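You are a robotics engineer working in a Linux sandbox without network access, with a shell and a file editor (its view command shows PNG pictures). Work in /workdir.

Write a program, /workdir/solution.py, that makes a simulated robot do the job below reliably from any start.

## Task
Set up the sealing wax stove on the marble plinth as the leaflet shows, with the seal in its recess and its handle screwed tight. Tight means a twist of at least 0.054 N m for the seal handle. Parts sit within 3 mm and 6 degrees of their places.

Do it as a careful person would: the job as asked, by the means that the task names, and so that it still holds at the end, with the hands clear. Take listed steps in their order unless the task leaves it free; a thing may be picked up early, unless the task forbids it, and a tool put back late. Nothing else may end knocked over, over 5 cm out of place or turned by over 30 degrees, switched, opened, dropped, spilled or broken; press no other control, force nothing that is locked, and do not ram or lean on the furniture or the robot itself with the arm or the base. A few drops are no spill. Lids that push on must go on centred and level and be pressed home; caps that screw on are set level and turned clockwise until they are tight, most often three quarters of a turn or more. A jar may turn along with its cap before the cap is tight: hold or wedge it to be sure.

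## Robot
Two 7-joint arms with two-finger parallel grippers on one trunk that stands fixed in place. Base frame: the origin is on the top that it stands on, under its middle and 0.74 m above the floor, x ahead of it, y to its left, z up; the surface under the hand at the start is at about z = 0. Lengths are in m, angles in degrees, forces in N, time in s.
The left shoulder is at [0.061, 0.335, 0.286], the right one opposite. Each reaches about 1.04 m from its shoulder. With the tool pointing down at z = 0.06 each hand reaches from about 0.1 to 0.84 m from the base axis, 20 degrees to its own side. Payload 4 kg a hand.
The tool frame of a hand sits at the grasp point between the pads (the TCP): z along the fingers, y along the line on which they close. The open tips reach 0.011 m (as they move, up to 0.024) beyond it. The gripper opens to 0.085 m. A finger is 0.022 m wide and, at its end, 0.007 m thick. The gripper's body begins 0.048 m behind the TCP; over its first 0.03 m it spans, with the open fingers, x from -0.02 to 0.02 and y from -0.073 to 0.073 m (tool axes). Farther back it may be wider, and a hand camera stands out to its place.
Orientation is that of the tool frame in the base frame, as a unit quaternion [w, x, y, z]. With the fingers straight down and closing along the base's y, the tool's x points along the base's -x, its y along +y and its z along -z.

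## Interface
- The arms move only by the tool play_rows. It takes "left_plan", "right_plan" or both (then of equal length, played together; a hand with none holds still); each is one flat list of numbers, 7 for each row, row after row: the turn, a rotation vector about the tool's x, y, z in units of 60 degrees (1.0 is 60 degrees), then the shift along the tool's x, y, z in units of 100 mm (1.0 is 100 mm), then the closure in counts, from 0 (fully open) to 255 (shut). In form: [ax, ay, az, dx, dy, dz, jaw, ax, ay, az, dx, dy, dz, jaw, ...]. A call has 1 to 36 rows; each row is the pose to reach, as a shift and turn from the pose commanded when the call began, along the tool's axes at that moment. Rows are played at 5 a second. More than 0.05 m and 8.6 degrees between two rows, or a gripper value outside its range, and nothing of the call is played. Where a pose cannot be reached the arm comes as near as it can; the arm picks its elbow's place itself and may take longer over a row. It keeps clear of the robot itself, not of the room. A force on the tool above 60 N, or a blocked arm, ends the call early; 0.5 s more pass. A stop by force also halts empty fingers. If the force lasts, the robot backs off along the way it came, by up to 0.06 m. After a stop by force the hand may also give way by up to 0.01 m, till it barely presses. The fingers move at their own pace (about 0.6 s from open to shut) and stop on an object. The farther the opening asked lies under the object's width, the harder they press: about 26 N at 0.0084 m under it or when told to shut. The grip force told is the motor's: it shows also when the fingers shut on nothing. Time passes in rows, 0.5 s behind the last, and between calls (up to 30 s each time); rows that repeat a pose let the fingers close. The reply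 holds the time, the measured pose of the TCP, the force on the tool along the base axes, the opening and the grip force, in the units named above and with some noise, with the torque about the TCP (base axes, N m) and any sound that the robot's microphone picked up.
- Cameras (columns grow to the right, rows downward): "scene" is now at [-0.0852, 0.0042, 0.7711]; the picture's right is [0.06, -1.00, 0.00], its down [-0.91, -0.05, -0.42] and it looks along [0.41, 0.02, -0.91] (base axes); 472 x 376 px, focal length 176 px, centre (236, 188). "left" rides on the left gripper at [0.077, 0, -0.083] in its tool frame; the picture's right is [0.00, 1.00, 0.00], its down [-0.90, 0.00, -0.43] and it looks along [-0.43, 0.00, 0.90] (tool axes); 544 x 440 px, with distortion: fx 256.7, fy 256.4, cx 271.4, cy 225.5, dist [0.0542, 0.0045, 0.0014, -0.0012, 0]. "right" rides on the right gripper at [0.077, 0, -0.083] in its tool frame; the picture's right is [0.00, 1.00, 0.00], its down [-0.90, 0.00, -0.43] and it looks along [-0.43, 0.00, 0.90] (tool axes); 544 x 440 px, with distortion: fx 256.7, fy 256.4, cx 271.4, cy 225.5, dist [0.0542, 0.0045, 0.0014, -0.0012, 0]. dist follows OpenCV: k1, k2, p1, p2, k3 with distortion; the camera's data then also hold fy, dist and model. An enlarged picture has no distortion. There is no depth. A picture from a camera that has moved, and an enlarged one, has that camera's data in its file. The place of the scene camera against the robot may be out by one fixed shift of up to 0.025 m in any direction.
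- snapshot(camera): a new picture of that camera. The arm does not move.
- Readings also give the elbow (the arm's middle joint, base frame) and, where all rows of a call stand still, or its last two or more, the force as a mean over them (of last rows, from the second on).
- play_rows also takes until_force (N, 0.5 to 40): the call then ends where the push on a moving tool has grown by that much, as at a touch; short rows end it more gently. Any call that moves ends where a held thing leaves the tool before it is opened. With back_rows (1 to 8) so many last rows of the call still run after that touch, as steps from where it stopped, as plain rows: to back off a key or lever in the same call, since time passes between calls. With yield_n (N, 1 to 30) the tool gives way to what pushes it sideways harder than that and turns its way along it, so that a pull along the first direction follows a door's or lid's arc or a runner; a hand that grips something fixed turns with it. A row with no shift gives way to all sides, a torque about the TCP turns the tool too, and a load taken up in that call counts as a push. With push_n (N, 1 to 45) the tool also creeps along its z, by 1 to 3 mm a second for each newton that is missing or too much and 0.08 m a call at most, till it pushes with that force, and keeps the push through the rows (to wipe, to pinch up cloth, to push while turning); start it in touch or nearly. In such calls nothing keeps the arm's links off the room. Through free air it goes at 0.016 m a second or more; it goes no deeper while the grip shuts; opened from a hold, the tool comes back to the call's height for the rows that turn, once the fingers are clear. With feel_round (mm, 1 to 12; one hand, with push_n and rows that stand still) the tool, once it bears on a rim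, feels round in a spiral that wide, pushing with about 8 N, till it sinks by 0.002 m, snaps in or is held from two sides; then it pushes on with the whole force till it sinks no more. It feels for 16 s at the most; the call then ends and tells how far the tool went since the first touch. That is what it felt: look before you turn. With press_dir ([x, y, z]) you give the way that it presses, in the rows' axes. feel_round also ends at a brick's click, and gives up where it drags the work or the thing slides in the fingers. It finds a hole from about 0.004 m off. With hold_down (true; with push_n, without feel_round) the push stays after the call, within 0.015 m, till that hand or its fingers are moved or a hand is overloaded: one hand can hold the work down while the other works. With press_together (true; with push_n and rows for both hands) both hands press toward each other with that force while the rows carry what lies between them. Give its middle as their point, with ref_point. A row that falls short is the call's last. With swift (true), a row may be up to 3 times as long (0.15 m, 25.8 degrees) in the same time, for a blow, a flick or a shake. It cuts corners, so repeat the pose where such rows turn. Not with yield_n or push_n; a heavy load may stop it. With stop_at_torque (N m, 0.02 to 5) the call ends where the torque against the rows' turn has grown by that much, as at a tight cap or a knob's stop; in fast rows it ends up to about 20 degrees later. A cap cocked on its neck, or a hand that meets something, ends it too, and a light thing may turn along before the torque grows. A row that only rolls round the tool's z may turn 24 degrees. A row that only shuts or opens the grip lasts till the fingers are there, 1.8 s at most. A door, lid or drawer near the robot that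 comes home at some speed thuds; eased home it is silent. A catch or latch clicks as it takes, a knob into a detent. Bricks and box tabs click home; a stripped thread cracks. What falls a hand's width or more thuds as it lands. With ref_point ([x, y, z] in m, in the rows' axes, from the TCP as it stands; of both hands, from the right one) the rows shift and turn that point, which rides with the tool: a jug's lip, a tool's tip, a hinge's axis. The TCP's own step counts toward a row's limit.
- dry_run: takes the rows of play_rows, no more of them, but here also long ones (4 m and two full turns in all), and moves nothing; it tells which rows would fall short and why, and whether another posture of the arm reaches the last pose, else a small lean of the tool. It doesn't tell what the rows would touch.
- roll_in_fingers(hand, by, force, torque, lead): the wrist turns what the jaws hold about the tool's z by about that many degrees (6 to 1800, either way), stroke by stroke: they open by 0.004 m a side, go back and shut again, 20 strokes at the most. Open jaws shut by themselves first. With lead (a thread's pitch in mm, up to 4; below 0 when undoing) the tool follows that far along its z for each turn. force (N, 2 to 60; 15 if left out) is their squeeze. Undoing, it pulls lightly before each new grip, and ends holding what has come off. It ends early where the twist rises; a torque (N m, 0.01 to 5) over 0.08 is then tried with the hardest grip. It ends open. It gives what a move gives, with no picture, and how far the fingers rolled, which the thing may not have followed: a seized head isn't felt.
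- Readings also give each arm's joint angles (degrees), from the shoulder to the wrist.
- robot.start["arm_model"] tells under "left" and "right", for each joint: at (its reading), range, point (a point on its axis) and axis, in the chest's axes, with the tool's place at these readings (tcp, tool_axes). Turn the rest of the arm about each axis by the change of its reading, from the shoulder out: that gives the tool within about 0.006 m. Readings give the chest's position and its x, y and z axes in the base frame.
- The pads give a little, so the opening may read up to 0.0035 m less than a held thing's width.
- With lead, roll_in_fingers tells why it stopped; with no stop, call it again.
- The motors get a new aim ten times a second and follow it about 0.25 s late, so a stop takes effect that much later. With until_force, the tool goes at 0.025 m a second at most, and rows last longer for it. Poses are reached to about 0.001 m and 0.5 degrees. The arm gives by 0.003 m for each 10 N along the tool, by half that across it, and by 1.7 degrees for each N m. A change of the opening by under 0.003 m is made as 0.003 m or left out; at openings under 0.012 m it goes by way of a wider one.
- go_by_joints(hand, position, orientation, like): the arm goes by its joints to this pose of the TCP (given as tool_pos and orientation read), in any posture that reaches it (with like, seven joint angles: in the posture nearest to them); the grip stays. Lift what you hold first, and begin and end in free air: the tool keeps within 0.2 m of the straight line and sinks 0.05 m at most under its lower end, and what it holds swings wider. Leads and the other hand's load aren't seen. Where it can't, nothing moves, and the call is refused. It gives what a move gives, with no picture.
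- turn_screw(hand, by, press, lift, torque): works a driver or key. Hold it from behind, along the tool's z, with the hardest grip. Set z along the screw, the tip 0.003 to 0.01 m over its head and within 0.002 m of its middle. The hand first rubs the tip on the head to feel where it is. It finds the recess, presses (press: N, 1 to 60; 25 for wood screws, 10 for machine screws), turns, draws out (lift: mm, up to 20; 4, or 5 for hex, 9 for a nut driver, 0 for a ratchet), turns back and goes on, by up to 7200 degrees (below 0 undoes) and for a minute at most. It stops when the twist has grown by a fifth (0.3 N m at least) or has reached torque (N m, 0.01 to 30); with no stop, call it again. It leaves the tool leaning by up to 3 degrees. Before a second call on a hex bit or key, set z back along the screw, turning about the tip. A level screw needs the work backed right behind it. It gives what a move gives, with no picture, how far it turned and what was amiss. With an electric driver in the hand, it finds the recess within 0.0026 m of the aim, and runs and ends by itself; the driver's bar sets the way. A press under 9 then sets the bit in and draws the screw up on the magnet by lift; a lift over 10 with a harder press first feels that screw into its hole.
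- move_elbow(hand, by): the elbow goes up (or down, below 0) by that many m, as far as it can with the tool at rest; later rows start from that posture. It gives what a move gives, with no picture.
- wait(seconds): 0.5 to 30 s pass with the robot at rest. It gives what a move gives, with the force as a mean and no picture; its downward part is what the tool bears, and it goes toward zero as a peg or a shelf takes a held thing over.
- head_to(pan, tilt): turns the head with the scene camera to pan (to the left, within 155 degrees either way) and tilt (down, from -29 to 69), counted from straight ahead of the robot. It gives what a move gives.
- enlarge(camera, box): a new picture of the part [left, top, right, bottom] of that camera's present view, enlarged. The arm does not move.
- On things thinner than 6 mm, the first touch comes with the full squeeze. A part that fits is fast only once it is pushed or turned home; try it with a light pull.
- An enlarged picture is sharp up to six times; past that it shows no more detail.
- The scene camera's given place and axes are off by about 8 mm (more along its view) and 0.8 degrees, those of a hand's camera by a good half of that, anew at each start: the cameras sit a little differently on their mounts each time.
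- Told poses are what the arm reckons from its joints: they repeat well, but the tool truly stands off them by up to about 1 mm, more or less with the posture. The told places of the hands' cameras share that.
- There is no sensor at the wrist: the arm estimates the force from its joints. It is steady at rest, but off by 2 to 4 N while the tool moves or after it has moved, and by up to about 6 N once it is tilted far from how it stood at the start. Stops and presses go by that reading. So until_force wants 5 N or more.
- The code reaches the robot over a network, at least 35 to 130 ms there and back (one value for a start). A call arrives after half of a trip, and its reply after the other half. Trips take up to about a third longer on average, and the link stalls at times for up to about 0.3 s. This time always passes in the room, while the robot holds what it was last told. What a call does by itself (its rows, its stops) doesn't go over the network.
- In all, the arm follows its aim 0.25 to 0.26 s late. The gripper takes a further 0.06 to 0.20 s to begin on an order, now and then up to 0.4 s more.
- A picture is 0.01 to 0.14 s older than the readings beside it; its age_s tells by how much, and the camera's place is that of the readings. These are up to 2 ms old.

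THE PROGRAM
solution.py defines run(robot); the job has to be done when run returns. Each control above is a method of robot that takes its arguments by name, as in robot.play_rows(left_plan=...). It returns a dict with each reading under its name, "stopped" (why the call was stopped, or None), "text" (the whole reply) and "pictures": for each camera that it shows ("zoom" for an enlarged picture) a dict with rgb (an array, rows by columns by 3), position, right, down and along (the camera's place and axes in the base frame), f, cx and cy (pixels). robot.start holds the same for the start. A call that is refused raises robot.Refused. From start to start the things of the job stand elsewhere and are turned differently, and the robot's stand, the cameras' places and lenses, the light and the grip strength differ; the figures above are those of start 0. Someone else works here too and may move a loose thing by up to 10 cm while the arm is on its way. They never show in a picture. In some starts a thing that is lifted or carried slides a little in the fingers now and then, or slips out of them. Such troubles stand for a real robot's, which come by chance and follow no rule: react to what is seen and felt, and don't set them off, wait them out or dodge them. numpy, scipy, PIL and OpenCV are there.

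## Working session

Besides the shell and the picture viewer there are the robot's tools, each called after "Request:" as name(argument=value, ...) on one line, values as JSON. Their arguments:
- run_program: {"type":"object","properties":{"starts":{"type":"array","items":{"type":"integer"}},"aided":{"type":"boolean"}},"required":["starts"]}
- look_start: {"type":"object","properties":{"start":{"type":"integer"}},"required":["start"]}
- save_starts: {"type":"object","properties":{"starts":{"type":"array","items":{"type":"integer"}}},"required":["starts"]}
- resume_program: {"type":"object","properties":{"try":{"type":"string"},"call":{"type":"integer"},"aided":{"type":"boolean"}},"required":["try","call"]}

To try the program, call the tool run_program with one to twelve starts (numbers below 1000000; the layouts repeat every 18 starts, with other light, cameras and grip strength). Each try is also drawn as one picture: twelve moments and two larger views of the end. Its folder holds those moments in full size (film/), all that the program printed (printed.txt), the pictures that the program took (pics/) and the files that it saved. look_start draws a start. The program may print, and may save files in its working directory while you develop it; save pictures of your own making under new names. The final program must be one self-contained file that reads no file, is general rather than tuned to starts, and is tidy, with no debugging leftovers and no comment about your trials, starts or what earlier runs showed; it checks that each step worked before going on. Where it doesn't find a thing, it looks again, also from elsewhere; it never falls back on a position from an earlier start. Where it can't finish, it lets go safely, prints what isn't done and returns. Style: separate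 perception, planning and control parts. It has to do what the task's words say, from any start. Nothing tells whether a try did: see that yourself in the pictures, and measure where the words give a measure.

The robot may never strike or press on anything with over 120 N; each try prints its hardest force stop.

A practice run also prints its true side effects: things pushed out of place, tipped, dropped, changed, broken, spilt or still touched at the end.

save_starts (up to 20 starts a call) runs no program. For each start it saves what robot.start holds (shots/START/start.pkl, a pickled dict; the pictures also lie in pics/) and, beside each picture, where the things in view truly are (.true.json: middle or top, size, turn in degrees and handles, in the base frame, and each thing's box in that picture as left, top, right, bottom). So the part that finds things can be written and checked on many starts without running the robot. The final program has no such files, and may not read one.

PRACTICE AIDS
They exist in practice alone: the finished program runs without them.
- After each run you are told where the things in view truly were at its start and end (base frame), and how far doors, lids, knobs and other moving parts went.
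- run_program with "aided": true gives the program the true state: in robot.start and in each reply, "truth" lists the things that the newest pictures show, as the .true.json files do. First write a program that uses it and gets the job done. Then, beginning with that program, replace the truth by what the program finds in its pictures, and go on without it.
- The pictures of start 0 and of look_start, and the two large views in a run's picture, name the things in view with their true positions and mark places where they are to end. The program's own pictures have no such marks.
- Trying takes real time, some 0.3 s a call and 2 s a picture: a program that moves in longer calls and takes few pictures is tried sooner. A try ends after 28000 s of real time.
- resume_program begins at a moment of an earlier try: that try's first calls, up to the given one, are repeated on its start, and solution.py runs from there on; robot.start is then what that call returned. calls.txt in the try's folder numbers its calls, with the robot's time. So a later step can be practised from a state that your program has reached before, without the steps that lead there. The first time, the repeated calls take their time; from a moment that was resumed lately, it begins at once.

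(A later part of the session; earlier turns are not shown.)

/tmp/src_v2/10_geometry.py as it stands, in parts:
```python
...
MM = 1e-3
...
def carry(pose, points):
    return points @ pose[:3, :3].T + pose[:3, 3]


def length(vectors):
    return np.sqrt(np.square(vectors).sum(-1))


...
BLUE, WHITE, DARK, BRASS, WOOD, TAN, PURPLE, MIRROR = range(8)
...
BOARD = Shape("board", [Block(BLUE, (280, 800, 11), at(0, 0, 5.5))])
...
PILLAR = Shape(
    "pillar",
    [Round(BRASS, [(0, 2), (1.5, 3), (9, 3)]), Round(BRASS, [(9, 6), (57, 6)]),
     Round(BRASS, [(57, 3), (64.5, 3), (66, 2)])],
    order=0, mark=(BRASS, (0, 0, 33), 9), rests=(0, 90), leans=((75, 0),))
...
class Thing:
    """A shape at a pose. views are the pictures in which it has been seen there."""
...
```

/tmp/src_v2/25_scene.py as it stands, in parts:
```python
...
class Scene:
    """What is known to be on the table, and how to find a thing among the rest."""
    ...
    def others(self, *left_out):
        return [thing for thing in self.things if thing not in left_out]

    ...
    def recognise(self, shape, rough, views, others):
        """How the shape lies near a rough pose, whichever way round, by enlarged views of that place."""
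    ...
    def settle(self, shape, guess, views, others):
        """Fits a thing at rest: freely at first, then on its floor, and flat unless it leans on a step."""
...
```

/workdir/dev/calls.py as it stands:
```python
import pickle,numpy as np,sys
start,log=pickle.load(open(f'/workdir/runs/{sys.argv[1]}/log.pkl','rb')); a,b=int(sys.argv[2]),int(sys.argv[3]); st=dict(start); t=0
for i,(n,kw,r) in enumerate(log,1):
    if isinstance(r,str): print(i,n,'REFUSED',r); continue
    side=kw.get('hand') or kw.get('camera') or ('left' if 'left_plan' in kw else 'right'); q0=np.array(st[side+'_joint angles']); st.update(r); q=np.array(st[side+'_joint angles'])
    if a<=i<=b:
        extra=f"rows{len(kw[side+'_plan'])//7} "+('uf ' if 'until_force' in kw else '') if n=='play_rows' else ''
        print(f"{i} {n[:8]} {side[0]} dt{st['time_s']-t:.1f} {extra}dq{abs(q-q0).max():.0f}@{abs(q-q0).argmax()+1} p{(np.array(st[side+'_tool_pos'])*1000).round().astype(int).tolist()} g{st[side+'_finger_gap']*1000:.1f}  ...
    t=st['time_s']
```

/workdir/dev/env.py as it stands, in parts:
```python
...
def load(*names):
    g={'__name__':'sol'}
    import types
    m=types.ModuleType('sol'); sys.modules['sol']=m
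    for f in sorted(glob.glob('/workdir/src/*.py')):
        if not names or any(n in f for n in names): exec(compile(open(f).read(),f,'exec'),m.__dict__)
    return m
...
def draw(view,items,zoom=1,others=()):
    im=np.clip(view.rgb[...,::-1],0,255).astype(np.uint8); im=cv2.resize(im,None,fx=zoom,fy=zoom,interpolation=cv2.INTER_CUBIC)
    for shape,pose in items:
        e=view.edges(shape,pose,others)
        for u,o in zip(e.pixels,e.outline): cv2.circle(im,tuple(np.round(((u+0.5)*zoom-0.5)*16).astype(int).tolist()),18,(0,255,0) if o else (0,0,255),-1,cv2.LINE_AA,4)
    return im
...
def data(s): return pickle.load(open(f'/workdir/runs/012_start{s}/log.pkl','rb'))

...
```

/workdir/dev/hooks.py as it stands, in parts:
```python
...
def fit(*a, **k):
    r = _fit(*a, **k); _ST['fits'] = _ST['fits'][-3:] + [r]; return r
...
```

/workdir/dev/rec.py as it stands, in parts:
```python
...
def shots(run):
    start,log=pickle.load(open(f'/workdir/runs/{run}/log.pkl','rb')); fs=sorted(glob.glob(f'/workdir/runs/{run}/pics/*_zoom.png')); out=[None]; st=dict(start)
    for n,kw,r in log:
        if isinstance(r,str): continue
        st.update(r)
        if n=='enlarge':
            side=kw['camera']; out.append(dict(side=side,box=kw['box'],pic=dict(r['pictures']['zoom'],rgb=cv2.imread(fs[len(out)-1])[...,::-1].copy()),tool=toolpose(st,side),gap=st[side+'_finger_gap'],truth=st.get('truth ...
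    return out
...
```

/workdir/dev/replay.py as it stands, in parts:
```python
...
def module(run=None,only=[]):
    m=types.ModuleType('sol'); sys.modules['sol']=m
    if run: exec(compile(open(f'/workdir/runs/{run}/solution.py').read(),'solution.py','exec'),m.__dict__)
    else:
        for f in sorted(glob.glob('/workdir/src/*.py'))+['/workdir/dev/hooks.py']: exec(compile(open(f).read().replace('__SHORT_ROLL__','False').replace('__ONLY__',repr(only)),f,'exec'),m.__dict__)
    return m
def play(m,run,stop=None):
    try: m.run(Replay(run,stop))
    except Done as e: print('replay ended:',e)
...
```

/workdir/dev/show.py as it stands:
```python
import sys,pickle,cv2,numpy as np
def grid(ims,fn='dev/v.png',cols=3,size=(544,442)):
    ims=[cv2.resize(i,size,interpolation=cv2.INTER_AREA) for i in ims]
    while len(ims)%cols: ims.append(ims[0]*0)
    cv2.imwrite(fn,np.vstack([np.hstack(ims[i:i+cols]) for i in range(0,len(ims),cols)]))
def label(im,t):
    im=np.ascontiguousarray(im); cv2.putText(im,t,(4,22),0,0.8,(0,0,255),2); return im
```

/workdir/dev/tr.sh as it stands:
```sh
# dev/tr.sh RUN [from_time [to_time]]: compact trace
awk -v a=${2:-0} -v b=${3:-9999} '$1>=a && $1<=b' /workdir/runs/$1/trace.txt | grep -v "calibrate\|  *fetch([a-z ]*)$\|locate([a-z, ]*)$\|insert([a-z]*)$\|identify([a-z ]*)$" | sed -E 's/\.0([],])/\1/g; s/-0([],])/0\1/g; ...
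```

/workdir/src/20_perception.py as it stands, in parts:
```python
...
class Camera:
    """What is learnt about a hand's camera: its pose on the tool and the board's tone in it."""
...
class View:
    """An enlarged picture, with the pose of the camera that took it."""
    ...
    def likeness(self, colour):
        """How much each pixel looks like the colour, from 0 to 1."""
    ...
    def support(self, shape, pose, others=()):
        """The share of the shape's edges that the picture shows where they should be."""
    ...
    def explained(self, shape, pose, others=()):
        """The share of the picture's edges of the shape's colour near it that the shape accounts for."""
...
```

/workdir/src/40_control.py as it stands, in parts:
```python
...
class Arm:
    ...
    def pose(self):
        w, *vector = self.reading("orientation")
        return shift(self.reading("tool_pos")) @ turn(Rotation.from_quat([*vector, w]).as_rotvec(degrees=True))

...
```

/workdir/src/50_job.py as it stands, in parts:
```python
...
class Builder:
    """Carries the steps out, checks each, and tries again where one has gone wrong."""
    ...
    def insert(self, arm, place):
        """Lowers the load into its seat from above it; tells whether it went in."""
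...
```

View /workdir/runs/016_start14/film.png

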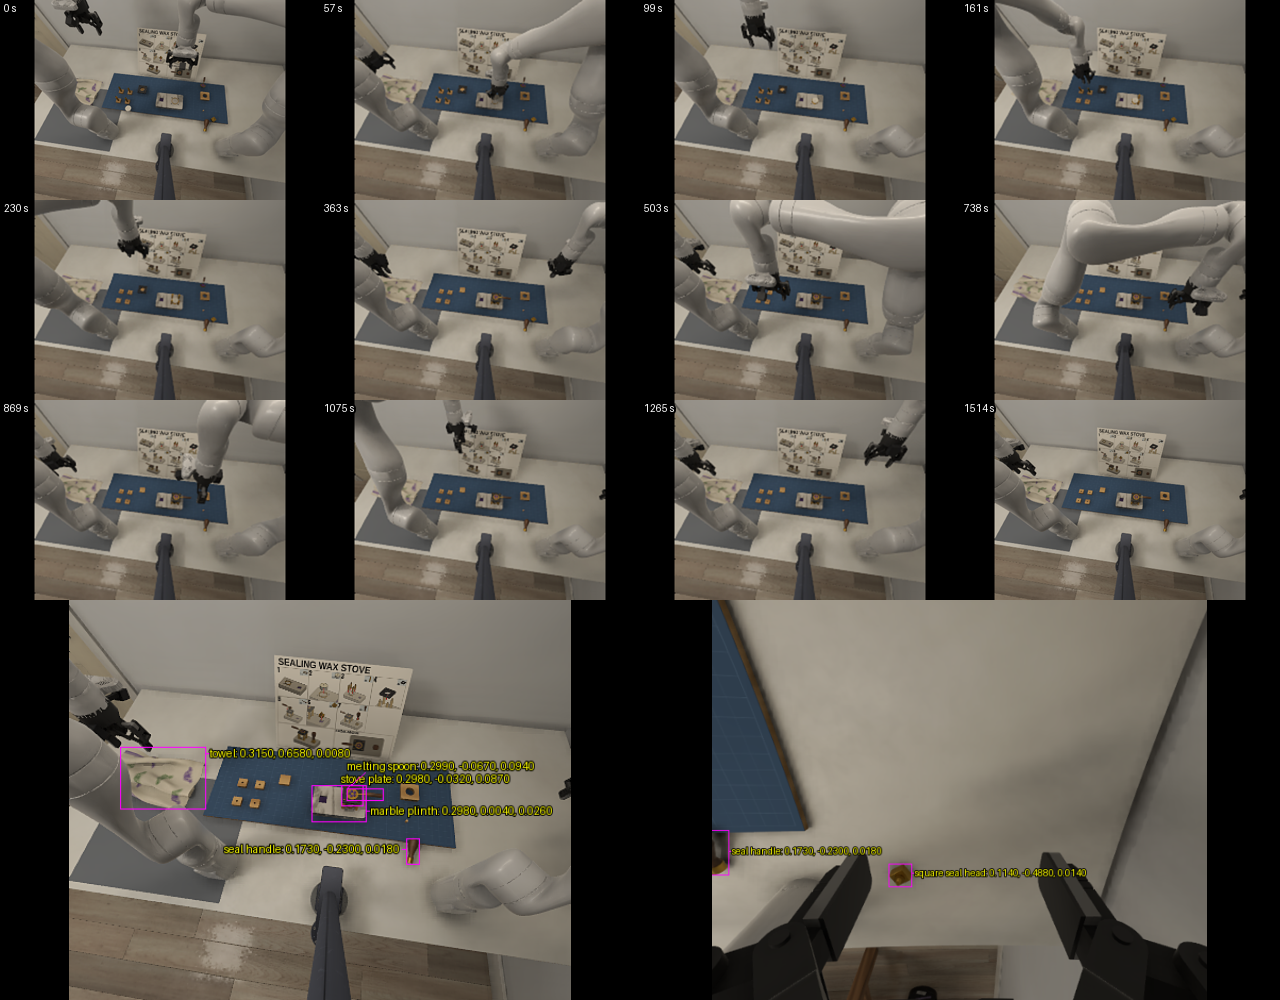

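```bash
cd /workdir && python dev/calls.py 016_start14 46 50; python dev/calls.py 016_start14 143 147; python dev/calls.py 016_start14 195 198;  python dev/calls.py 016_start14 256 262; W=170 bash dev/tr.sh 016_start14 80 130;  W=170 bash dev/tr.sh 016_start14 213 420
```

```text
46 play_row r dt5.2 rows8 uf dq8@6 p[260, 273, 73] g20.7 F[-3.0, 0.9, 1.4] gf0.1  
47 play_row r dt1.3 rows2 dq0@1 p[260, 273, 73] g11.5 F[-3.1, 1.0, 1.3] gf28.8  
48 enlarge r dt0.0 dq0@1 p[260, 273, 73] g11.5 F[-3.1, 1.0, 1.3] gf28.8  
49 play_row r dt1.3 rows2 dq6@6 p[260, 273, 118] g0.0 F[-0.1, 0.1, 0.3] gf23.6 stopped in row 2 (right hand): the held thing left the tool; the comma 
50 go_by_jo r dt1.9 dq18@6 p[260, 274, 243] g0.0 F[-0.5, -0.7, 0.8] gf23.0  
143 play_row l dt1.4 rows2 dq0@7 p[363, 194, 39] g58.0 F[-1.5, -0.1, 0.7] gf28.6  
144 enlarge l dt0.0 dq0@1 p[363, 194, 39] g58.0 F[-1.5, -0.1, 0.7] gf28.6  
145 play_row l dt1.1 rows2 dq8@6 p[363, 196, 85] g48.1 F[-1.6, -0.3, -0.1] gf0.0  
146 go_by_jo l dt0.6 dq0@1 p[363, 196, 85] g0.0 F[-1.7, -0.5, 0.0] gf23.0 stopped (left hand): the held thing left the tool; the commanded pose  
147 go_by_jo l dt2.1 dq29@2 p[398, 195, 303] g0.0 F[-2.3, 1.3, 0.3] gf23.3  
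195 play_row r dt4.0 rows9 uf dq10@1 p[223, 190, 42] g20.7 F[0.2, 1.6, 0.4] gf0.1  
196 play_row r dt1.2 rows2 dq0@4 p[223, 190, 43] g12.4 F[0.6, 0.7, -0.2] gf29.0  
197 enlarge r dt0.0 dq0@1 p[223, 190, 43] g12.4 F[0.6, 0.7, -0.2] gf29.0  
198 play_row r dt1.3 rows2 dq6@6 p[224, 190, 88] g0.0 F[1.5, 0.4, -0.5] gf23.4 stopped in row 2 (right hand): the held thing left the tool; the comma 
256 enlarge l dt0.0 dq0@1 p[214, -276, 113] g32.9 F[-1.6, 1.5, 0.1] gf0.1  
257 play_row l dt7.0 rows8 uf dq8@6 p[214, -276, 43] g32.9 F[-1.1, 1.3, 1.2] gf0.0  
258 play_row l dt1.3 rows2 dq1@6 p[214, -276, 43] g23.9 F[-1.3, 1.0, 0.9] gf29.2  
259 enlarge l dt0.0 dq0@1 p[214, -276, 43] g23.9 F[-1.3, 1.0, 0.9] gf29.2  
260 play_row l dt1.2 rows2 dq5@6 p[214, -276, 89] g23.9 F[-0.7, 1.0, -1.3] gf28.5  
261 go_by_jo l dt1.5 dq8@6 p[214, -277, 159] g0.0 F[-0.8, 0.3, 0.0] gf24.0 stopped (left hand): the held thing left the tool; the commanded pose  
262 go_by_jo l dt1.1 dq4@6 p[214, -277, 185] g0.0 F[-1.5, 1.7, -0.2] gf23.4  
 83.5 c46 p21 creep() ok left[-0.1,0.4,0.2]
 84.8 c48 p22 sight_load(right) s[0.47,0.47] d[0,0,0] r[0,-0.2,0] L[0.1,-0.2,-0.1] r[-0.4,-0.4,0] gap11.5 err[-1.1,0.4,-0.1] tilt 0/0
 86.1 c49 p22 STOP play_rows stopped in row 2 (right hand): the held thing left the tool; the commanded pose is now the measured one
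 86.1 c49 p22 search(pillar)
 94.5 c52 p22 POSTURE off [4,0,5,0,-1,0,1]
 95.5 c53 p22 travel(right) ok [300,-580,220] lean0 j[-45,11,2,111,0,58,47]
 98.7 c54 p22 travel(left) ok [426,275,327] lean7 j[7,14,-1,87,0,86,-8]
 99.6 c57 p24 accept(pillar) ok s[0.7] [262.6,274.9,46] err[2.6,-1.1,0] tilt 1/0
 106.2 c59 p24 travel(left) ok [278,273,142] lean10 j[12,12,-1,131,-1,47,-4]
 107.2 c61 p25 accept(pillar) ok s[0.72] d[-1.2,0.3,-0.1] r[0,-1,0] err[1.4,-0.8,-0.1] tilt 0/0
 111.7 c62 p25 creep() ok left[-0.4,-0.3,0.2]
 113.1 c64 p26 sight_load(left) s[0.64,0.67] d[-0.6,0.2,-0.1] r[-0.1,0.2,0] L[-1.1,0.3,-0.2] r[0,1.1,0] gap12.0 err[-0.2,0.3,-0.2] tilt 0/0
 119.3 c68 p26 travel(left) ok [322,-51,121] lean9 j[50,37,-1,93,-8,57,-47]
 120.2 c70 p27 sight_load(left) s[0.63,0.62] d[0.1,0,-0.1] r[0,-0.1,0] L[-1.2,0,-1.6] r[0,-1.7,0] gap12.0 err[-0.6,-0.3,0.2] tilt 0/0
 120.2 c70 p27 accept(plinth) ok s[0.66] d[1.4,-1.2,0.2] r[-0.2,-0.1,-0.4] err[0.7,-0.7,-0.9] tilt 0/0
 122.2 c71 p27 creep() ok left[-0.7,0.6,-0.2]
 123.2 c73 p28 sight_load(left) s[0.6,0.6] d[0.1,0.1,0] r[0,-0.1,0] L[-1,0.1,-1.3] r[0.2,-1.5,0] gap12.0 err[-0.7,-0.9,-0.2] tilt 0/0
 123.2 c73 p28 accept(plinth) ok s[0.63] d[-0.2,0,-0.1] r[0,0,-0.1] err[0.5,-0.6,-1] tilt 0/0
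 126.3 c74 p28 creep() ok left[0.1,-0.6,3.2]
 129.8 c78 p29 accept(plinth) ok s[0.74] d[0.6,0,0.1] r[0,0,0] err[1.1,-0.6,-0.9] tilt 0/0
 129.8 c78 p29 is_seated(pillar) ok s[0.69] d[-0.9,0.1,-0.5] r[0.6,1.6,0] err[0.4,-0.4,-0.3] tilt 0/0
 129.8 c78 p29 install(pillar)
 213.2 c138 p44 accept(plinth) ok s[0.71] d[0.4,-0.1,0.2] r[0,0,0.1] err[0.8,-0.7,-0.8] tilt 0/0
 213.2 c138 p44 is_seated(pillar) ok s[0.63] d[-0.6,-0.4,-0.5] r[-0.2,0.7,0] err[-0.2,-0.4,-0.2] tilt 0/0
 213.2 c138 p44 install(plate)
 215.6 c139 p44 travel(left) ok [377,195,109] lean10 j[20,28,1,113,-5,48,-17]
 217.0 c141 p45 accept(plate) ok s[0.73] d[-1.3,0.2,-0.1] r[0,-0.1,0] err[1,0,-0.1] tilt 0/0
 220.8 c142 p45 creep() ok left[-0.6,-0.6,-0.3]
 222.2 c144 p46 sight_load(left) s[0.7,0.71] d[-0.5,-0.5,0.1] r[-0.5,-0.1,0] L[-0.3,-0.5,0.2] r[-0.7,-0.2,0.1] gap58.0 err[0.5,-0.6,0] tilt 1/1
 223.3 c145 p46 search(plate)
 223.9 c146 p46 STOP go_by_joints stopped (left hand): the held thing left the tool; the commanded pose is now the measured one
 223.9 c146 p46 POSTURE off [-6,29,0,9,-11,-17,12]
 223.9 c146 p46 travel(left) TROUBLE the left hand fell short of its aim (stopped (left hand): the held thing left the tool; the commanded pose is now the measured one)
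 223.9 c146 p46 search(plate)
 226.0 c147 p46 travel(left) ok [398,196,303] lean12 j[27,1,1,108,6,60,-28]
 227.5 c150 p48 accept(plate) ok s[0.69] [361.2,193.1,27.1] err[2.2,-0.9,0.1] tilt 0/0
 232.2 c152 p48 travel(left) ok [376,193,109] lean10 j[20,28,0,113,-5,48,-16]
 233.2 c154 p49 accept(plate) ok s[0.72] d[-1.2,0.6,-0.1] r[0,0,-0.1] err[1,-0.3,0] tilt 0/0
 237.0 c155 p49 creep() ok left[0,-0.2,-0.3]
 238.9 c157 p50 sight_load(left) s[0.71,0.72] d[-0.2,0,0] r[-0.1,-0.3,0.1] L[-0.2,0,0] r[-0.2,-0.3,0.2] gap58.0 err[0.8,-0.3,0] tilt 0/0
 243.5 c160 p50 travel(left) ok [302,-32,134] lean10 j[50,33,0,97,-9,57,-46]
 244.5 c162 p51 sight_load(left) s[0.78,0.78] d[-0.1,0,0] r[0,-0.1,0] L[-0.1,0,-0.1] r[-0.1,-0.1,0.1] gap58.0 err[-0.1,-0.5,-0.5] tilt 0/0
 244.5 c162 p51 accept(plinth) ok s[0.63] d[-0.2,0.1,0] r[0,0.1,-0.2] err[0.7,-0.5,-0.8] tilt 0/0
 246.7 c163 p51 creep() ok left[0.1,0.4,-0.2]
 247.6 c165 p52 sight_load(left) s[0.77,0.77] d[0,0,0] r[0,0,0] L[-0.1,0,-0.1] r[0,0,0] gap58.0 err[0.2,-0.3,0.1] tilt 0/0
 247.6 c165 p52 accept(plinth) ok s[0.71] d[0,0,0.1] r[0,0,0] err[0.7,-0.5,-0.7] tilt 0/0
 250.8 c166 p52 creep() ok left[0.5,-0.5,3.1]
 254.3 c170 p53 accept(plinth) ok s[0.7] d[0.5,-0.4,-0.2] r[0,-0.1,0] err[1.2,-0.9,-0.9] tilt 0/0
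 254.3 c170 p53 is_seated(plate) ok s[0.8] d[0.4,-0.5,-0.3] r[-0.1,-0.3,-0.1] err[0.4,-0.8,-0.3] tilt 0/0
 254.3 c170 p53 install(spoon)
 261.1 c172 p53 travel(left) ok [300,580,220] lean0 j[-44,11,2,111,-1,58,47]
 265.6 c173 p53 travel(right) ok [475,-217,100] lean20 j[-8,34,-44,123,73,38,77]
 266.9 c175 p54 accept(spoon) ok s[0.69] d[-0.4,0.7,-1.4] r[-4.3,-0.7,0.5] err[-0.7,0.1,-0.8] tilt 18/18
 270.9 c176 p54 creep() ok left[-0.8,0.1,-0.3]
 272.6 c178 p55 sight_load(right) s[0.66,0.67] d[0.5,-0.5,-0.2] r[-0.1,-0.2,-0.2] L[0.7,-0.7,-0.3] r[-0.3,-0.3,-0.2] gap12.4 err[-0.2,-0.4,-0.9] tilt 18/18
 273.7 c179 p55 set_down(right)
 287.9 c183 p55 travel(right) ok [233,181,81] lean37 j[50,46,-2,97,-52,48,-54]
 288.9 c185 p56 sight_load(right) s[0.68,0.68] d[-0.1,0,-0.1] r[0.1,0,0] L[-0.3,0.2,-0.3] r[0.3,-0.1,0.1] gap12.4 err[-0.9,0.9,-0.4] tilt 0/0
 291.1 c186 p56 creep() ok left[0,0,-0.1]
 293.7 c187 p56 creep() ok left[0.4,-0.7,0.6]
 296.8 c191 p57 accept(spoon) ok s[0.63] d[0.5,-0.5,3.2] r[-7.5,-4.9,0.7] err[-0.9,0.8,-0.5] tilt 9/9
 300.2 c192 p57 travel(right) ok [237,182,111] lean10 j[65,42,0,84,-13,55,-99]
 301.2 c194 p58 accept(spoon) ok s[0.71] d[0.3,-0.7,0.2] r[-0.3,-0.3,0.1] err[-0.7,0.1,-0.4] tilt 10/9
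 305.2 c195 p58 creep() ok left[0.1,0.2,0.1]
 306.4 c197 p59 sight_load(right) s[0.73,0.78] d[0.7,0.8,-0.1] r[0,0,1] L[0.6,0.8,-0.6] r[1.6,-0.2,1.6] gap12.4 err[-1,-0.1,-0.4] tilt 10/9
 307.7 c198 p59 STOP play_rows stopped in row 2 (right hand): the held thing left the tool; the commanded pose is now the measured one
 307.7 c198 p59 search(spoon)
 314.8 c200 p59 travel(right) ok [300,-580,220] lean0 j[-48,11,-2,111,1,57,-104]
 319.0 c201 p59 travel(left) ok [409,174,327] lean7 j[20,15,-2,86,-2,86,-22]
 320.4 c204 p61 accept(spoon) ok s[0.56] [246.5,171.8,19.6] err[3.5,-0.2,0.6] tilt 11/9
 326.4 c206 p61 travel(left) ok [239,175,111] lean10 j[41,18,-1,131,2,41,-4]
 327.4 c208 p62 accept(spoon) ok s[0.61] d[-2.5,-0.8,-0.3] r[-3,3.5,-0.5] err[1,-1,0.4] tilt 10/9
 331.2 c209 p62 creep() ok left[-0.3,0,0.5]
 332.4 c211 p63 sight_load(left) s[0.71,0.73] d[-0.6,0.6,-0.3] r[0.3,0.2,0.5] L[-0.8,0.8,-0.8] r[1.1,0,0.6] gap12.4 err[0.4,-0.4,0] tilt 10/9
 342.2 c214 p63 travel(left) ok [300,-82,155] lean20 j[53,24,1,112,-23,31,-123]
 343.2 c216 p64 sight_load(left) s[0.6,0.67] d[-0.1,0.1,-0.1] r[0,0,0.1] L[-0.1,-0.5,-1] r[-0.8,1.8,0.4] gap12.4 err[1.1,-0.7,0.7] tilt 0/3
 343.2 c216 p64 accept(plinth) ok s[0.72] d[-0.6,-0.5,0.5] r[0.1,0.1,0.1] err[0.6,-1.4,-0.3] tilt 0/0
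 345.3 c217 p64 creep() ok left[0.2,0.2,-0.2]
 346.2 c219 p65 sight_load(left) s[0.63,0.66] d[0,0,0] r[0,0,0.1] L[0,-0.5,-0.4] r[-1,1.6,0.3] gap12.4 err[0.6,-0.5,0.8] tilt 0/3
 346.2 c219 p65 accept(plinth) ok s[0.58] d[0.1,1,0] r[0,0,0.1] err[0.7,-0.4,-0.3] tilt 0/0
 349.4 c220 p65 creep() ok left[-0.3,0.2,-0.5]
 352.5 c224 p66 accept(plinth) ok s[0.57] d[0.2,-1,-0.1] r[0,0,0.1] err[0.9,-1.5,-0.4] tilt 0/0
 358.6 c226 p66 travel(left) ok [300,580,220] lean0 j[-44,11,3,112,-1,57,-42]
 367.4 c228 p66 travel(right) ok [300,-53,201] lean0 j[48,15,-2,110,0,55,40]
 369.2 c230 p67 accept(plinth) ok s[0.6] d[-1.6,2.5,-0.3] r[0,0,0.1] err[-0.7,1,-0.7] tilt 0/0
 369.2 c230 p67 is_seated(spoon) NO s[0.67,0.69] d[-1.3,0,-2.7] r[5.3,0.6,-0.4] err[-0.9,0,-2.2] tilt 5/5
 372.3 c232 p67 travel(right) ok [298,-88,184] lean1 j[44,14,-1,116,0,50,45]
 373.3 c234 p68 accept(spoon) ok s[0.76] d[-0.3,0.2,0.8] r[0,0.7,-0.1] err[-1.3,0.2,-1.5] tilt 5/5
 377.1 c235 p68 creep() ok left[0,-0.2,0.5]
 378.4 c237 p69 sight_load(right) s[0.83,0.84] d[-0.2,0,0.1] r[0,0,0.1] L[-0.1,0,1] r[-1.9,-0.2,0.2] gap12.4 err[-0.4,0.1,-1.4] tilt 5/5
 380.8 c239 p69 travel(right) ok [299,-86,154] lean5 j[48,19,-1,116,5,49,39]
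 381.8 c241 p70 sight_load(right) s[0.8,0.82] d[0,0,0] r[0,0,0.1] L[0.1,0.1,1.3] r[-2.4,0.1,0.2] gap12.4 err[-0.7,-0.2,-0.9] tilt 0/0
 381.8 c241 p70 accept(plinth) ok s[0.59] d[-0.2,-3.4,-0.1] r[0,0,0] err[-0.9,-2.4,-0.8] tilt 0/0
 383.8 c242 p70 creep() ok left[-0.5,0.4,0.6]
 384.8 c244 p71 sight_load(right) s[0.79,0.82] d[0,-0.1,0.1] r[0,0,0] L[0,0,1.2] r[-2,0,0] gap12.4 err[-1.4,-0.3,-1.1] tilt 0/1
 384.8 c244 p71 accept(plinth) ok s[0.85] d[-0.4,0.6,-0.1] r[0,0,0] err[-1.3,-1.8,-0.9] tilt 0/0
 388.1 c245 p71 creep() ok left[0.9,0.3,1.3]
 391.4 c249 p72 accept(plinth) ok s[0.79] d[0.2,2.4,0.3] r[0,0,0] err[-1.1,0.6,-0.5] tilt 0/0
 391.4 c249 p72 is_seated(spoon) ok s[0.75] d[0.4,-1.4,0] r[0.5,0.3,0.1] err[-1,1.5,-0.3] tilt 0/0
 391.4 c249 p72 install(head)
 398.0 c251 p72 travel(right) ok [300,-580,220] lean0 j[-45,11,2,111,0,58,47]
 405.9 c254 p72 travel(left) ok [214,-276,114] lean0 j[63,56,-30,58,27,71,-41]
 407.1 c256 p73 accept(head) ok s[0.66,0.7] d[-0.5,0.7,-0.3] r[0,0,0] err[-0.3,-0.8,-0.8] tilt 0/0
 414.1 c257 p73 creep() ok left[0.4,-0.1,-0.1]
 415.4 c259 p74 sight_load(left) s[0.62,0.62] d[-0.3,0.6,-0.1] r[0,0.1,-0.1] L[-0.3,0.7,-0.2] r[0,0.2,-0.2] gap23.9 err[-0.6,-0.2,-0.9] tilt 0/0
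 418.1 c261 p74 STOP go_by_joints stopped (left hand): the held thing left the tool; the commanded pose is now the measured one
 418.1 c261 p74 travel(left) TROUBLE it is no longer in the fingers
 418.1 c261 p74 search(head)
```

```bash
cd /workdir && for r in runs/015_* runs/016_*; do echo $r $(ls -l --time-style=+%T $r/pics | sed -n '2p;$p' | awk '{print $6}') $(stat -c %y $r/film.png | cut -c12-19) $(tail -1 $r/trace.txt); done; W=200 bash dev/tr.sh 016_start33 120 140;  W=200 bash dev/tr.sh 016_start33 0 21; W=200 bash dev/tr.sh 016_start33 216 231
```

```text
runs/015_start23 00:00:00 00:00:00 00:00:00 263.6 c120 p34 END cpu 22
runs/015_start24 00:00:00 00:00:00 00:00:00 346.9 c147 p43 END cpu 42
runs/015_start31 00:00:00 00:00:00 00:00:00 327.4 c139 p35 END cpu 30
runs/015_start33 00:00:00 00:00:00 00:00:00 102.8 c117 p27 END cpu 38
runs/016_start12 00:00:00 00:00:00 00:00:00 495.7 c287 p73 END cpu 53
runs/016_start14 00:00:00 00:00:00 00:00:00 1514.2 c844 p249END cpu 123
runs/016_start33 00:00:00 00:00:00 00:00:00 270.1 c206 p76 END cpu 53
 121.2 c77 p29 creep() ok left[0.2,0,3.3]
 125.1 c81 p30 accept(plinth) ok s[0.72] d[0,-0.2,0.2] r[0,0,0] err[0.2,0.8,-0.8] tilt 0/0
 125.1 c81 p30 is_seated(pillar) ok s[0.67] d[0.4,0.1,0] r[0.2,0,0] err[-0.1,1.4,-0.3] tilt 0/0
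 125.1 c81 p30 install(pillar)
 128.7 c82 p30 travel(left) ok [340,162,142] lean10 j[34,22,-1,115,5,52,22]
 129.6 c86 p33 accept(pillar) NO s[0.35] d[-13.2,16.2,-20.4] r[77.4,-40.2,104.9] err[-11.2,16.4,-20.7] tilt 73/0
 129.6 c86 p33 accept(pillar) NO s[0.39] d[-11.6,17.2,-20.4] r[74.6,-43,100.1] err[-9.6,17.4,-20.6] tilt 73/0
 129.6 c86 p33 locate(left,pillar) TROUBLE it is no longer where it was
 129.6 c86 p33 search(pillar)
 134.2 c87 p33 travel(left) ok [499,175,327] lean7 j[18,26,0,69,-2,91,-18]
 135.8 c90 p35 accept(pillar) ok s[0.69] [328.6,174.8,46] err[-1.4,-0.2,0] tilt 0/0
 8.8 c3 p2 travel(right) ok [386,-210,357] lean7 j[20,10,2,87,-2,90,-18]
 18.4 c5 p2 travel(left) ok [386,160,357] lean7 j[23,12,-2,84,-3,90,-25]
 20.8 c11 p6 find_board() 0.49 [342.4,-64.8,-0.3]
 20.8 c12 p7 accept(plinth) ok s[0.59] [277,-66.3,25.3] err[2,-0.3,-0.7] tilt 0/0
 20.8 c13 p8 accept(plate) ok s[0.66] [358.9,94.8,27.1] err[-1.1,-0.2,0.1] tilt 0/0
 20.8 c14 p9 accept(tea light) ok s[0.84] [427.9,-22.1,19] err[-1.1,-0.1,0] tilt 0/0
 20.8 c15 p10 accept(spoon) ok s[0.7] [472.6,-371.2,15.3] err[2.6,-0.2,0.3] tilt 18/17
 20.8 c18 p13 accept(handle) ok s[0.55] [158.4,-348.9,13] err[3.4,0.1,0] tilt 84/85
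 20.8 c20 p15 accept(head) ok s[0.67] [160.2,-299,10.2] err[-1.8,-1,-0.8] tilt 125/126
 20.8 c20 p15 install(tea light)
 216.7 c151 p50 accept(plinth) ok s[0.61] d[0.1,0,0.1] r[0,-0.1,-0.1] err[-0.3,0.4,-1] tilt 0/0
 216.7 c151 p50 is_seated(plate) ok s[0.85] d[0.2,0.1,-0.2] r[0.1,0.2,-0.2] err[-1.1,0.4,-0.4] tilt 0/0
 216.7 c151 p50 install(spoon)
 216.7 c151 p50 fetch(spoon) TROUBLE no hand can get at it
 216.7 c151 p50 search(spoon)
 223.5 c153 p50 travel(left) ok [300,580,220] lean0 j[-45,11,2,112,0,57,47]
 226.4 c154 p50 travel(right) ok [510,-371,303] lean12 j[-7,12,-1,95,-1,61,6]
 227.4 c157 p52 accept(spoon) ok s[0.7] [472.2,-371.6,13] err[2.2,-0.6,-2] tilt 18/18
 227.4 c157 p52 fetch(spoon) TROUBLE no hand can get at it
 227.4 c157 p52 search(spoon)
 229.6 c158 p52 travel(right) ok [509,-372,303] lean12 j[-7,12,-1,95,-1,61,7]
 230.6 c161 p54 accept(spoon) ok s[0.71] [472.2,-371.6,12.9] err[2.2,-0.6,-2.1] tilt 18/18
 230.6 c161 p54 fetch(spoon) TROUBLE no hand can get at it
 230.6 c161 p54 search(spoon)
```

```bash
cd /workdir && cat dev/replay.py dev/sheet.py; python dev/sheet.py 016_start33 31,32,10,52
```

```text
"""python dev/replay.py RUN [src]: runs the program of that try (or the present sources) on its recorded replies"""
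import sys,glob,pickle,cv2,types,numpy as np
class Done(BaseException): pass
class Replay:
    replay=1
    class Refused(Exception): pass
    def __init__(s,run,stop=None):
        s.start,s.log=pickle.load(open(f'/workdir/runs/{run}/log.pkl','rb')); s.k=0; s.p=0; s.stop=stop
        s.pics=sorted(glob.glob(f'/workdir/runs/{run}/pics/*_zoom.png'))
    def __getattr__(s,name):
        def call(**kw):
            if s.k>=len(s.log) or s.k==s.stop: raise Done('end')
            n,k,r=s.log[s.k]; s.k+=1
            if n!=name: raise Done(f'call {s.k}: recorded {n}, asked {name}')
            if isinstance(r,str): raise s.Refused(r)
            r=dict(r)
            if n=='enlarge':
                r['pictures']={'zoom':dict(r['pictures']['zoom'],rgb=cv2.imread(s.pics[s.p])[...,::-1].copy())}; s.p+=1
            return r
        return call
def module(run=None,only=[]):
    m=types.ModuleType('sol'); sys.modules['sol']=m
    if run: exec(compile(open(f'/workdir/runs/{run}/solution.py').read(),'solution.py','exec'),m.__dict__)
    else:
        for f in sorted(glob.glob('/workdir/src/*.py'))+['/workdir/dev/hooks.py']: exec(compile(open(f).read().replace('__SHORT_ROLL__','False').replace('__ONLY__',repr(only)),f,'exec'),m.__dict__)
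    return m
def play(m,run,stop=None):
    try: m.run(Replay(run,stop))
    except Done as e: print('replay ended:',e)
if __name__=='__main__':
    m=module(None if len(sys.argv)>2 else sys.argv[1]); play(m,sys.argv[1]); print('\n'.join(m._TRACE))
"""python dev/sheet.py RUN first last: the enlargements first..last (counted from 1)"""
import sys,glob,cv2
from show import *
fs=sorted(glob.glob(f'/workdir/runs/{sys.argv[1]}/pics/*_zoom.png'))
ks=[int(a) for a in sys.argv[2].split(',')] if ',' in sys.argv[2] else range(int(sys.argv[2]),min(int(sys.argv[3]),len(fs))+1)
ims=[label(cv2.imread(fs[k-1]),str(k)) for k in ks]
grid(ims,'/workdir/dev/v.png',cols=4 if len(ims)>6 else 3,size=(400,325) if len(ims)>6 else (544,442))
```

View /workdir/dev/v.png

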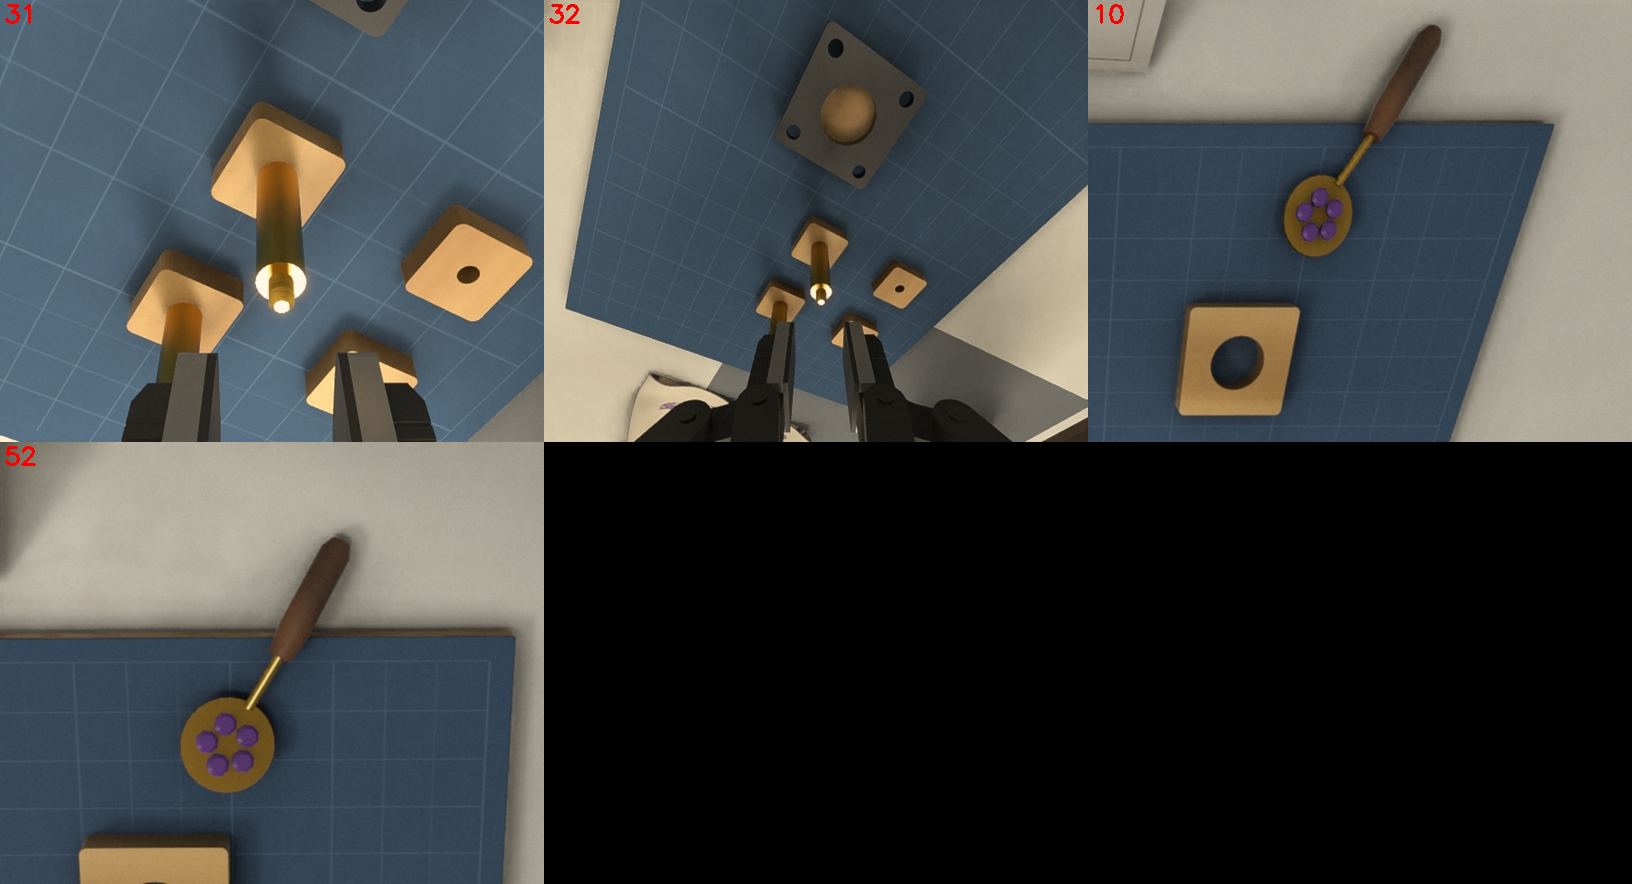

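```bash
cd /workdir && cat > dev/at.py <<'E'
"""state(run, call): the run's own program replayed up to that call; gives (module, builder). Cached states hold plain data."""
import replay,pickle,os,sys
from env import *
from rec import shots
SH={v.name:v for v in vars(S).values() if isinstance(v,Shape)}
def state(run,call):
    f=f'/tmp/state_{run}_{call}.pkl'
    if not os.path.exists(f):
        keep=sys.modules['sol']; m=replay.module(run); B=[]; init=m.Builder.__init__
        m.Builder.__init__=lambda s,r:(init(s,r),B.append(s))[0]
        replay.play(m,run,call); b=B[0]; sys.modules['sol']=keep
        T=b.scene.things+[t for t in [b.plinth,*b.steps] if t not in b.scene.things]
        pickle.dump(dict(board=b.scene.board.pose,ends=b.scene.leaflet_ends,things=[(t.shape.name,t.pose,t in b.scene.things,t in b.seated) for t in T],
            arms={a.side:dict(q=a.joints,mount=a.camera.mount,blue=a.camera.blue,load=T.index(a.load) if a.load else None,grip=a.grip and tuple(a.grip)) for a in b.arms}),open(f,'wb'))
    d=pickle.load(open(f,'rb')); sc=Scene(); sc.board=Thing(BOARD,d['board']); sc.leaflet_ends=d['ends']
    T=[Thing(SH[n],p) for n,p,k,s in d['things']]; sc.things=[t for t,r in zip(T,d['things']) if r[2]]
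    P=shots(run)
    class L:
        def __getitem__(s,k): p=P[k]; a=d['arms'][p['side']]; return View(p['pic'],Camera(a['mount'],a['blue']),p['tool'],p['gap'])
    return sc,T,d['arms'],L(),P
E
cat > /tmp/k.py <<'E'
import sys; sys.path.insert(0,'/workdir/dev')
from at import *
sc,T,A,V,P=state('016_start33',83)
v=V[31]; p=min([t for t in T if t.shape is PILLAR],key=lambda t:length(t.middle-[0.33,0.175,0.046])); O=sc.others(p)
print(p.middle,v.support(PILLAR,p.pose,O))
f=fit(PILLAR,p.pose,[v],(20,20,2,8,8,15),6*MM+0.2*PILLAR.radius,O); print(carry(f.pose,PILLAR.middle)*1000,f.pose[:3,2],f.support)
g=sc.settle(PILLAR,p.pose,[v],O); print(carry(g.pose,PILLAR.middle)*1000,g.pose[:3,2],g.support,v.explained(PILLAR,g.pose,O))
r=sc.recognise(PILLAR,p.pose,[v],O); print(carry(r.pose,PILLAR.middle)*1000,r.pose[:3,2],r.support,v.explained(PILLAR,r.pose,O))
grid([draw(v,[(PILLAR,x)],1,O) for x in (p.pose,g.pose,r.pose)]+[cv2.cvtColor((v.likeness(BRASS)*255).astype(np.uint8),cv2.COLOR_GRAY2BGR)],'/workdir/dev/v.png',cols=2,size=(640,520))
E
python /tmp/k.py
```

```text
replay ended: end
[0.33 0.18 0.05] 0.10062137261835301
[330.47 174.55  44.41] [ 0.09 -0.14  0.99] [np.float64(0.34221571744538737)]
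[331.69 172.66  45.81] [ 0.11 -0.17  0.98] [np.float64(0.3359319395999535)] 0.1881052636018565
[320.4  192.44  25.37] [ 0.47 -0.83  0.29] [np.float64(0.3908862835868019)] 0.23091507925480717
```

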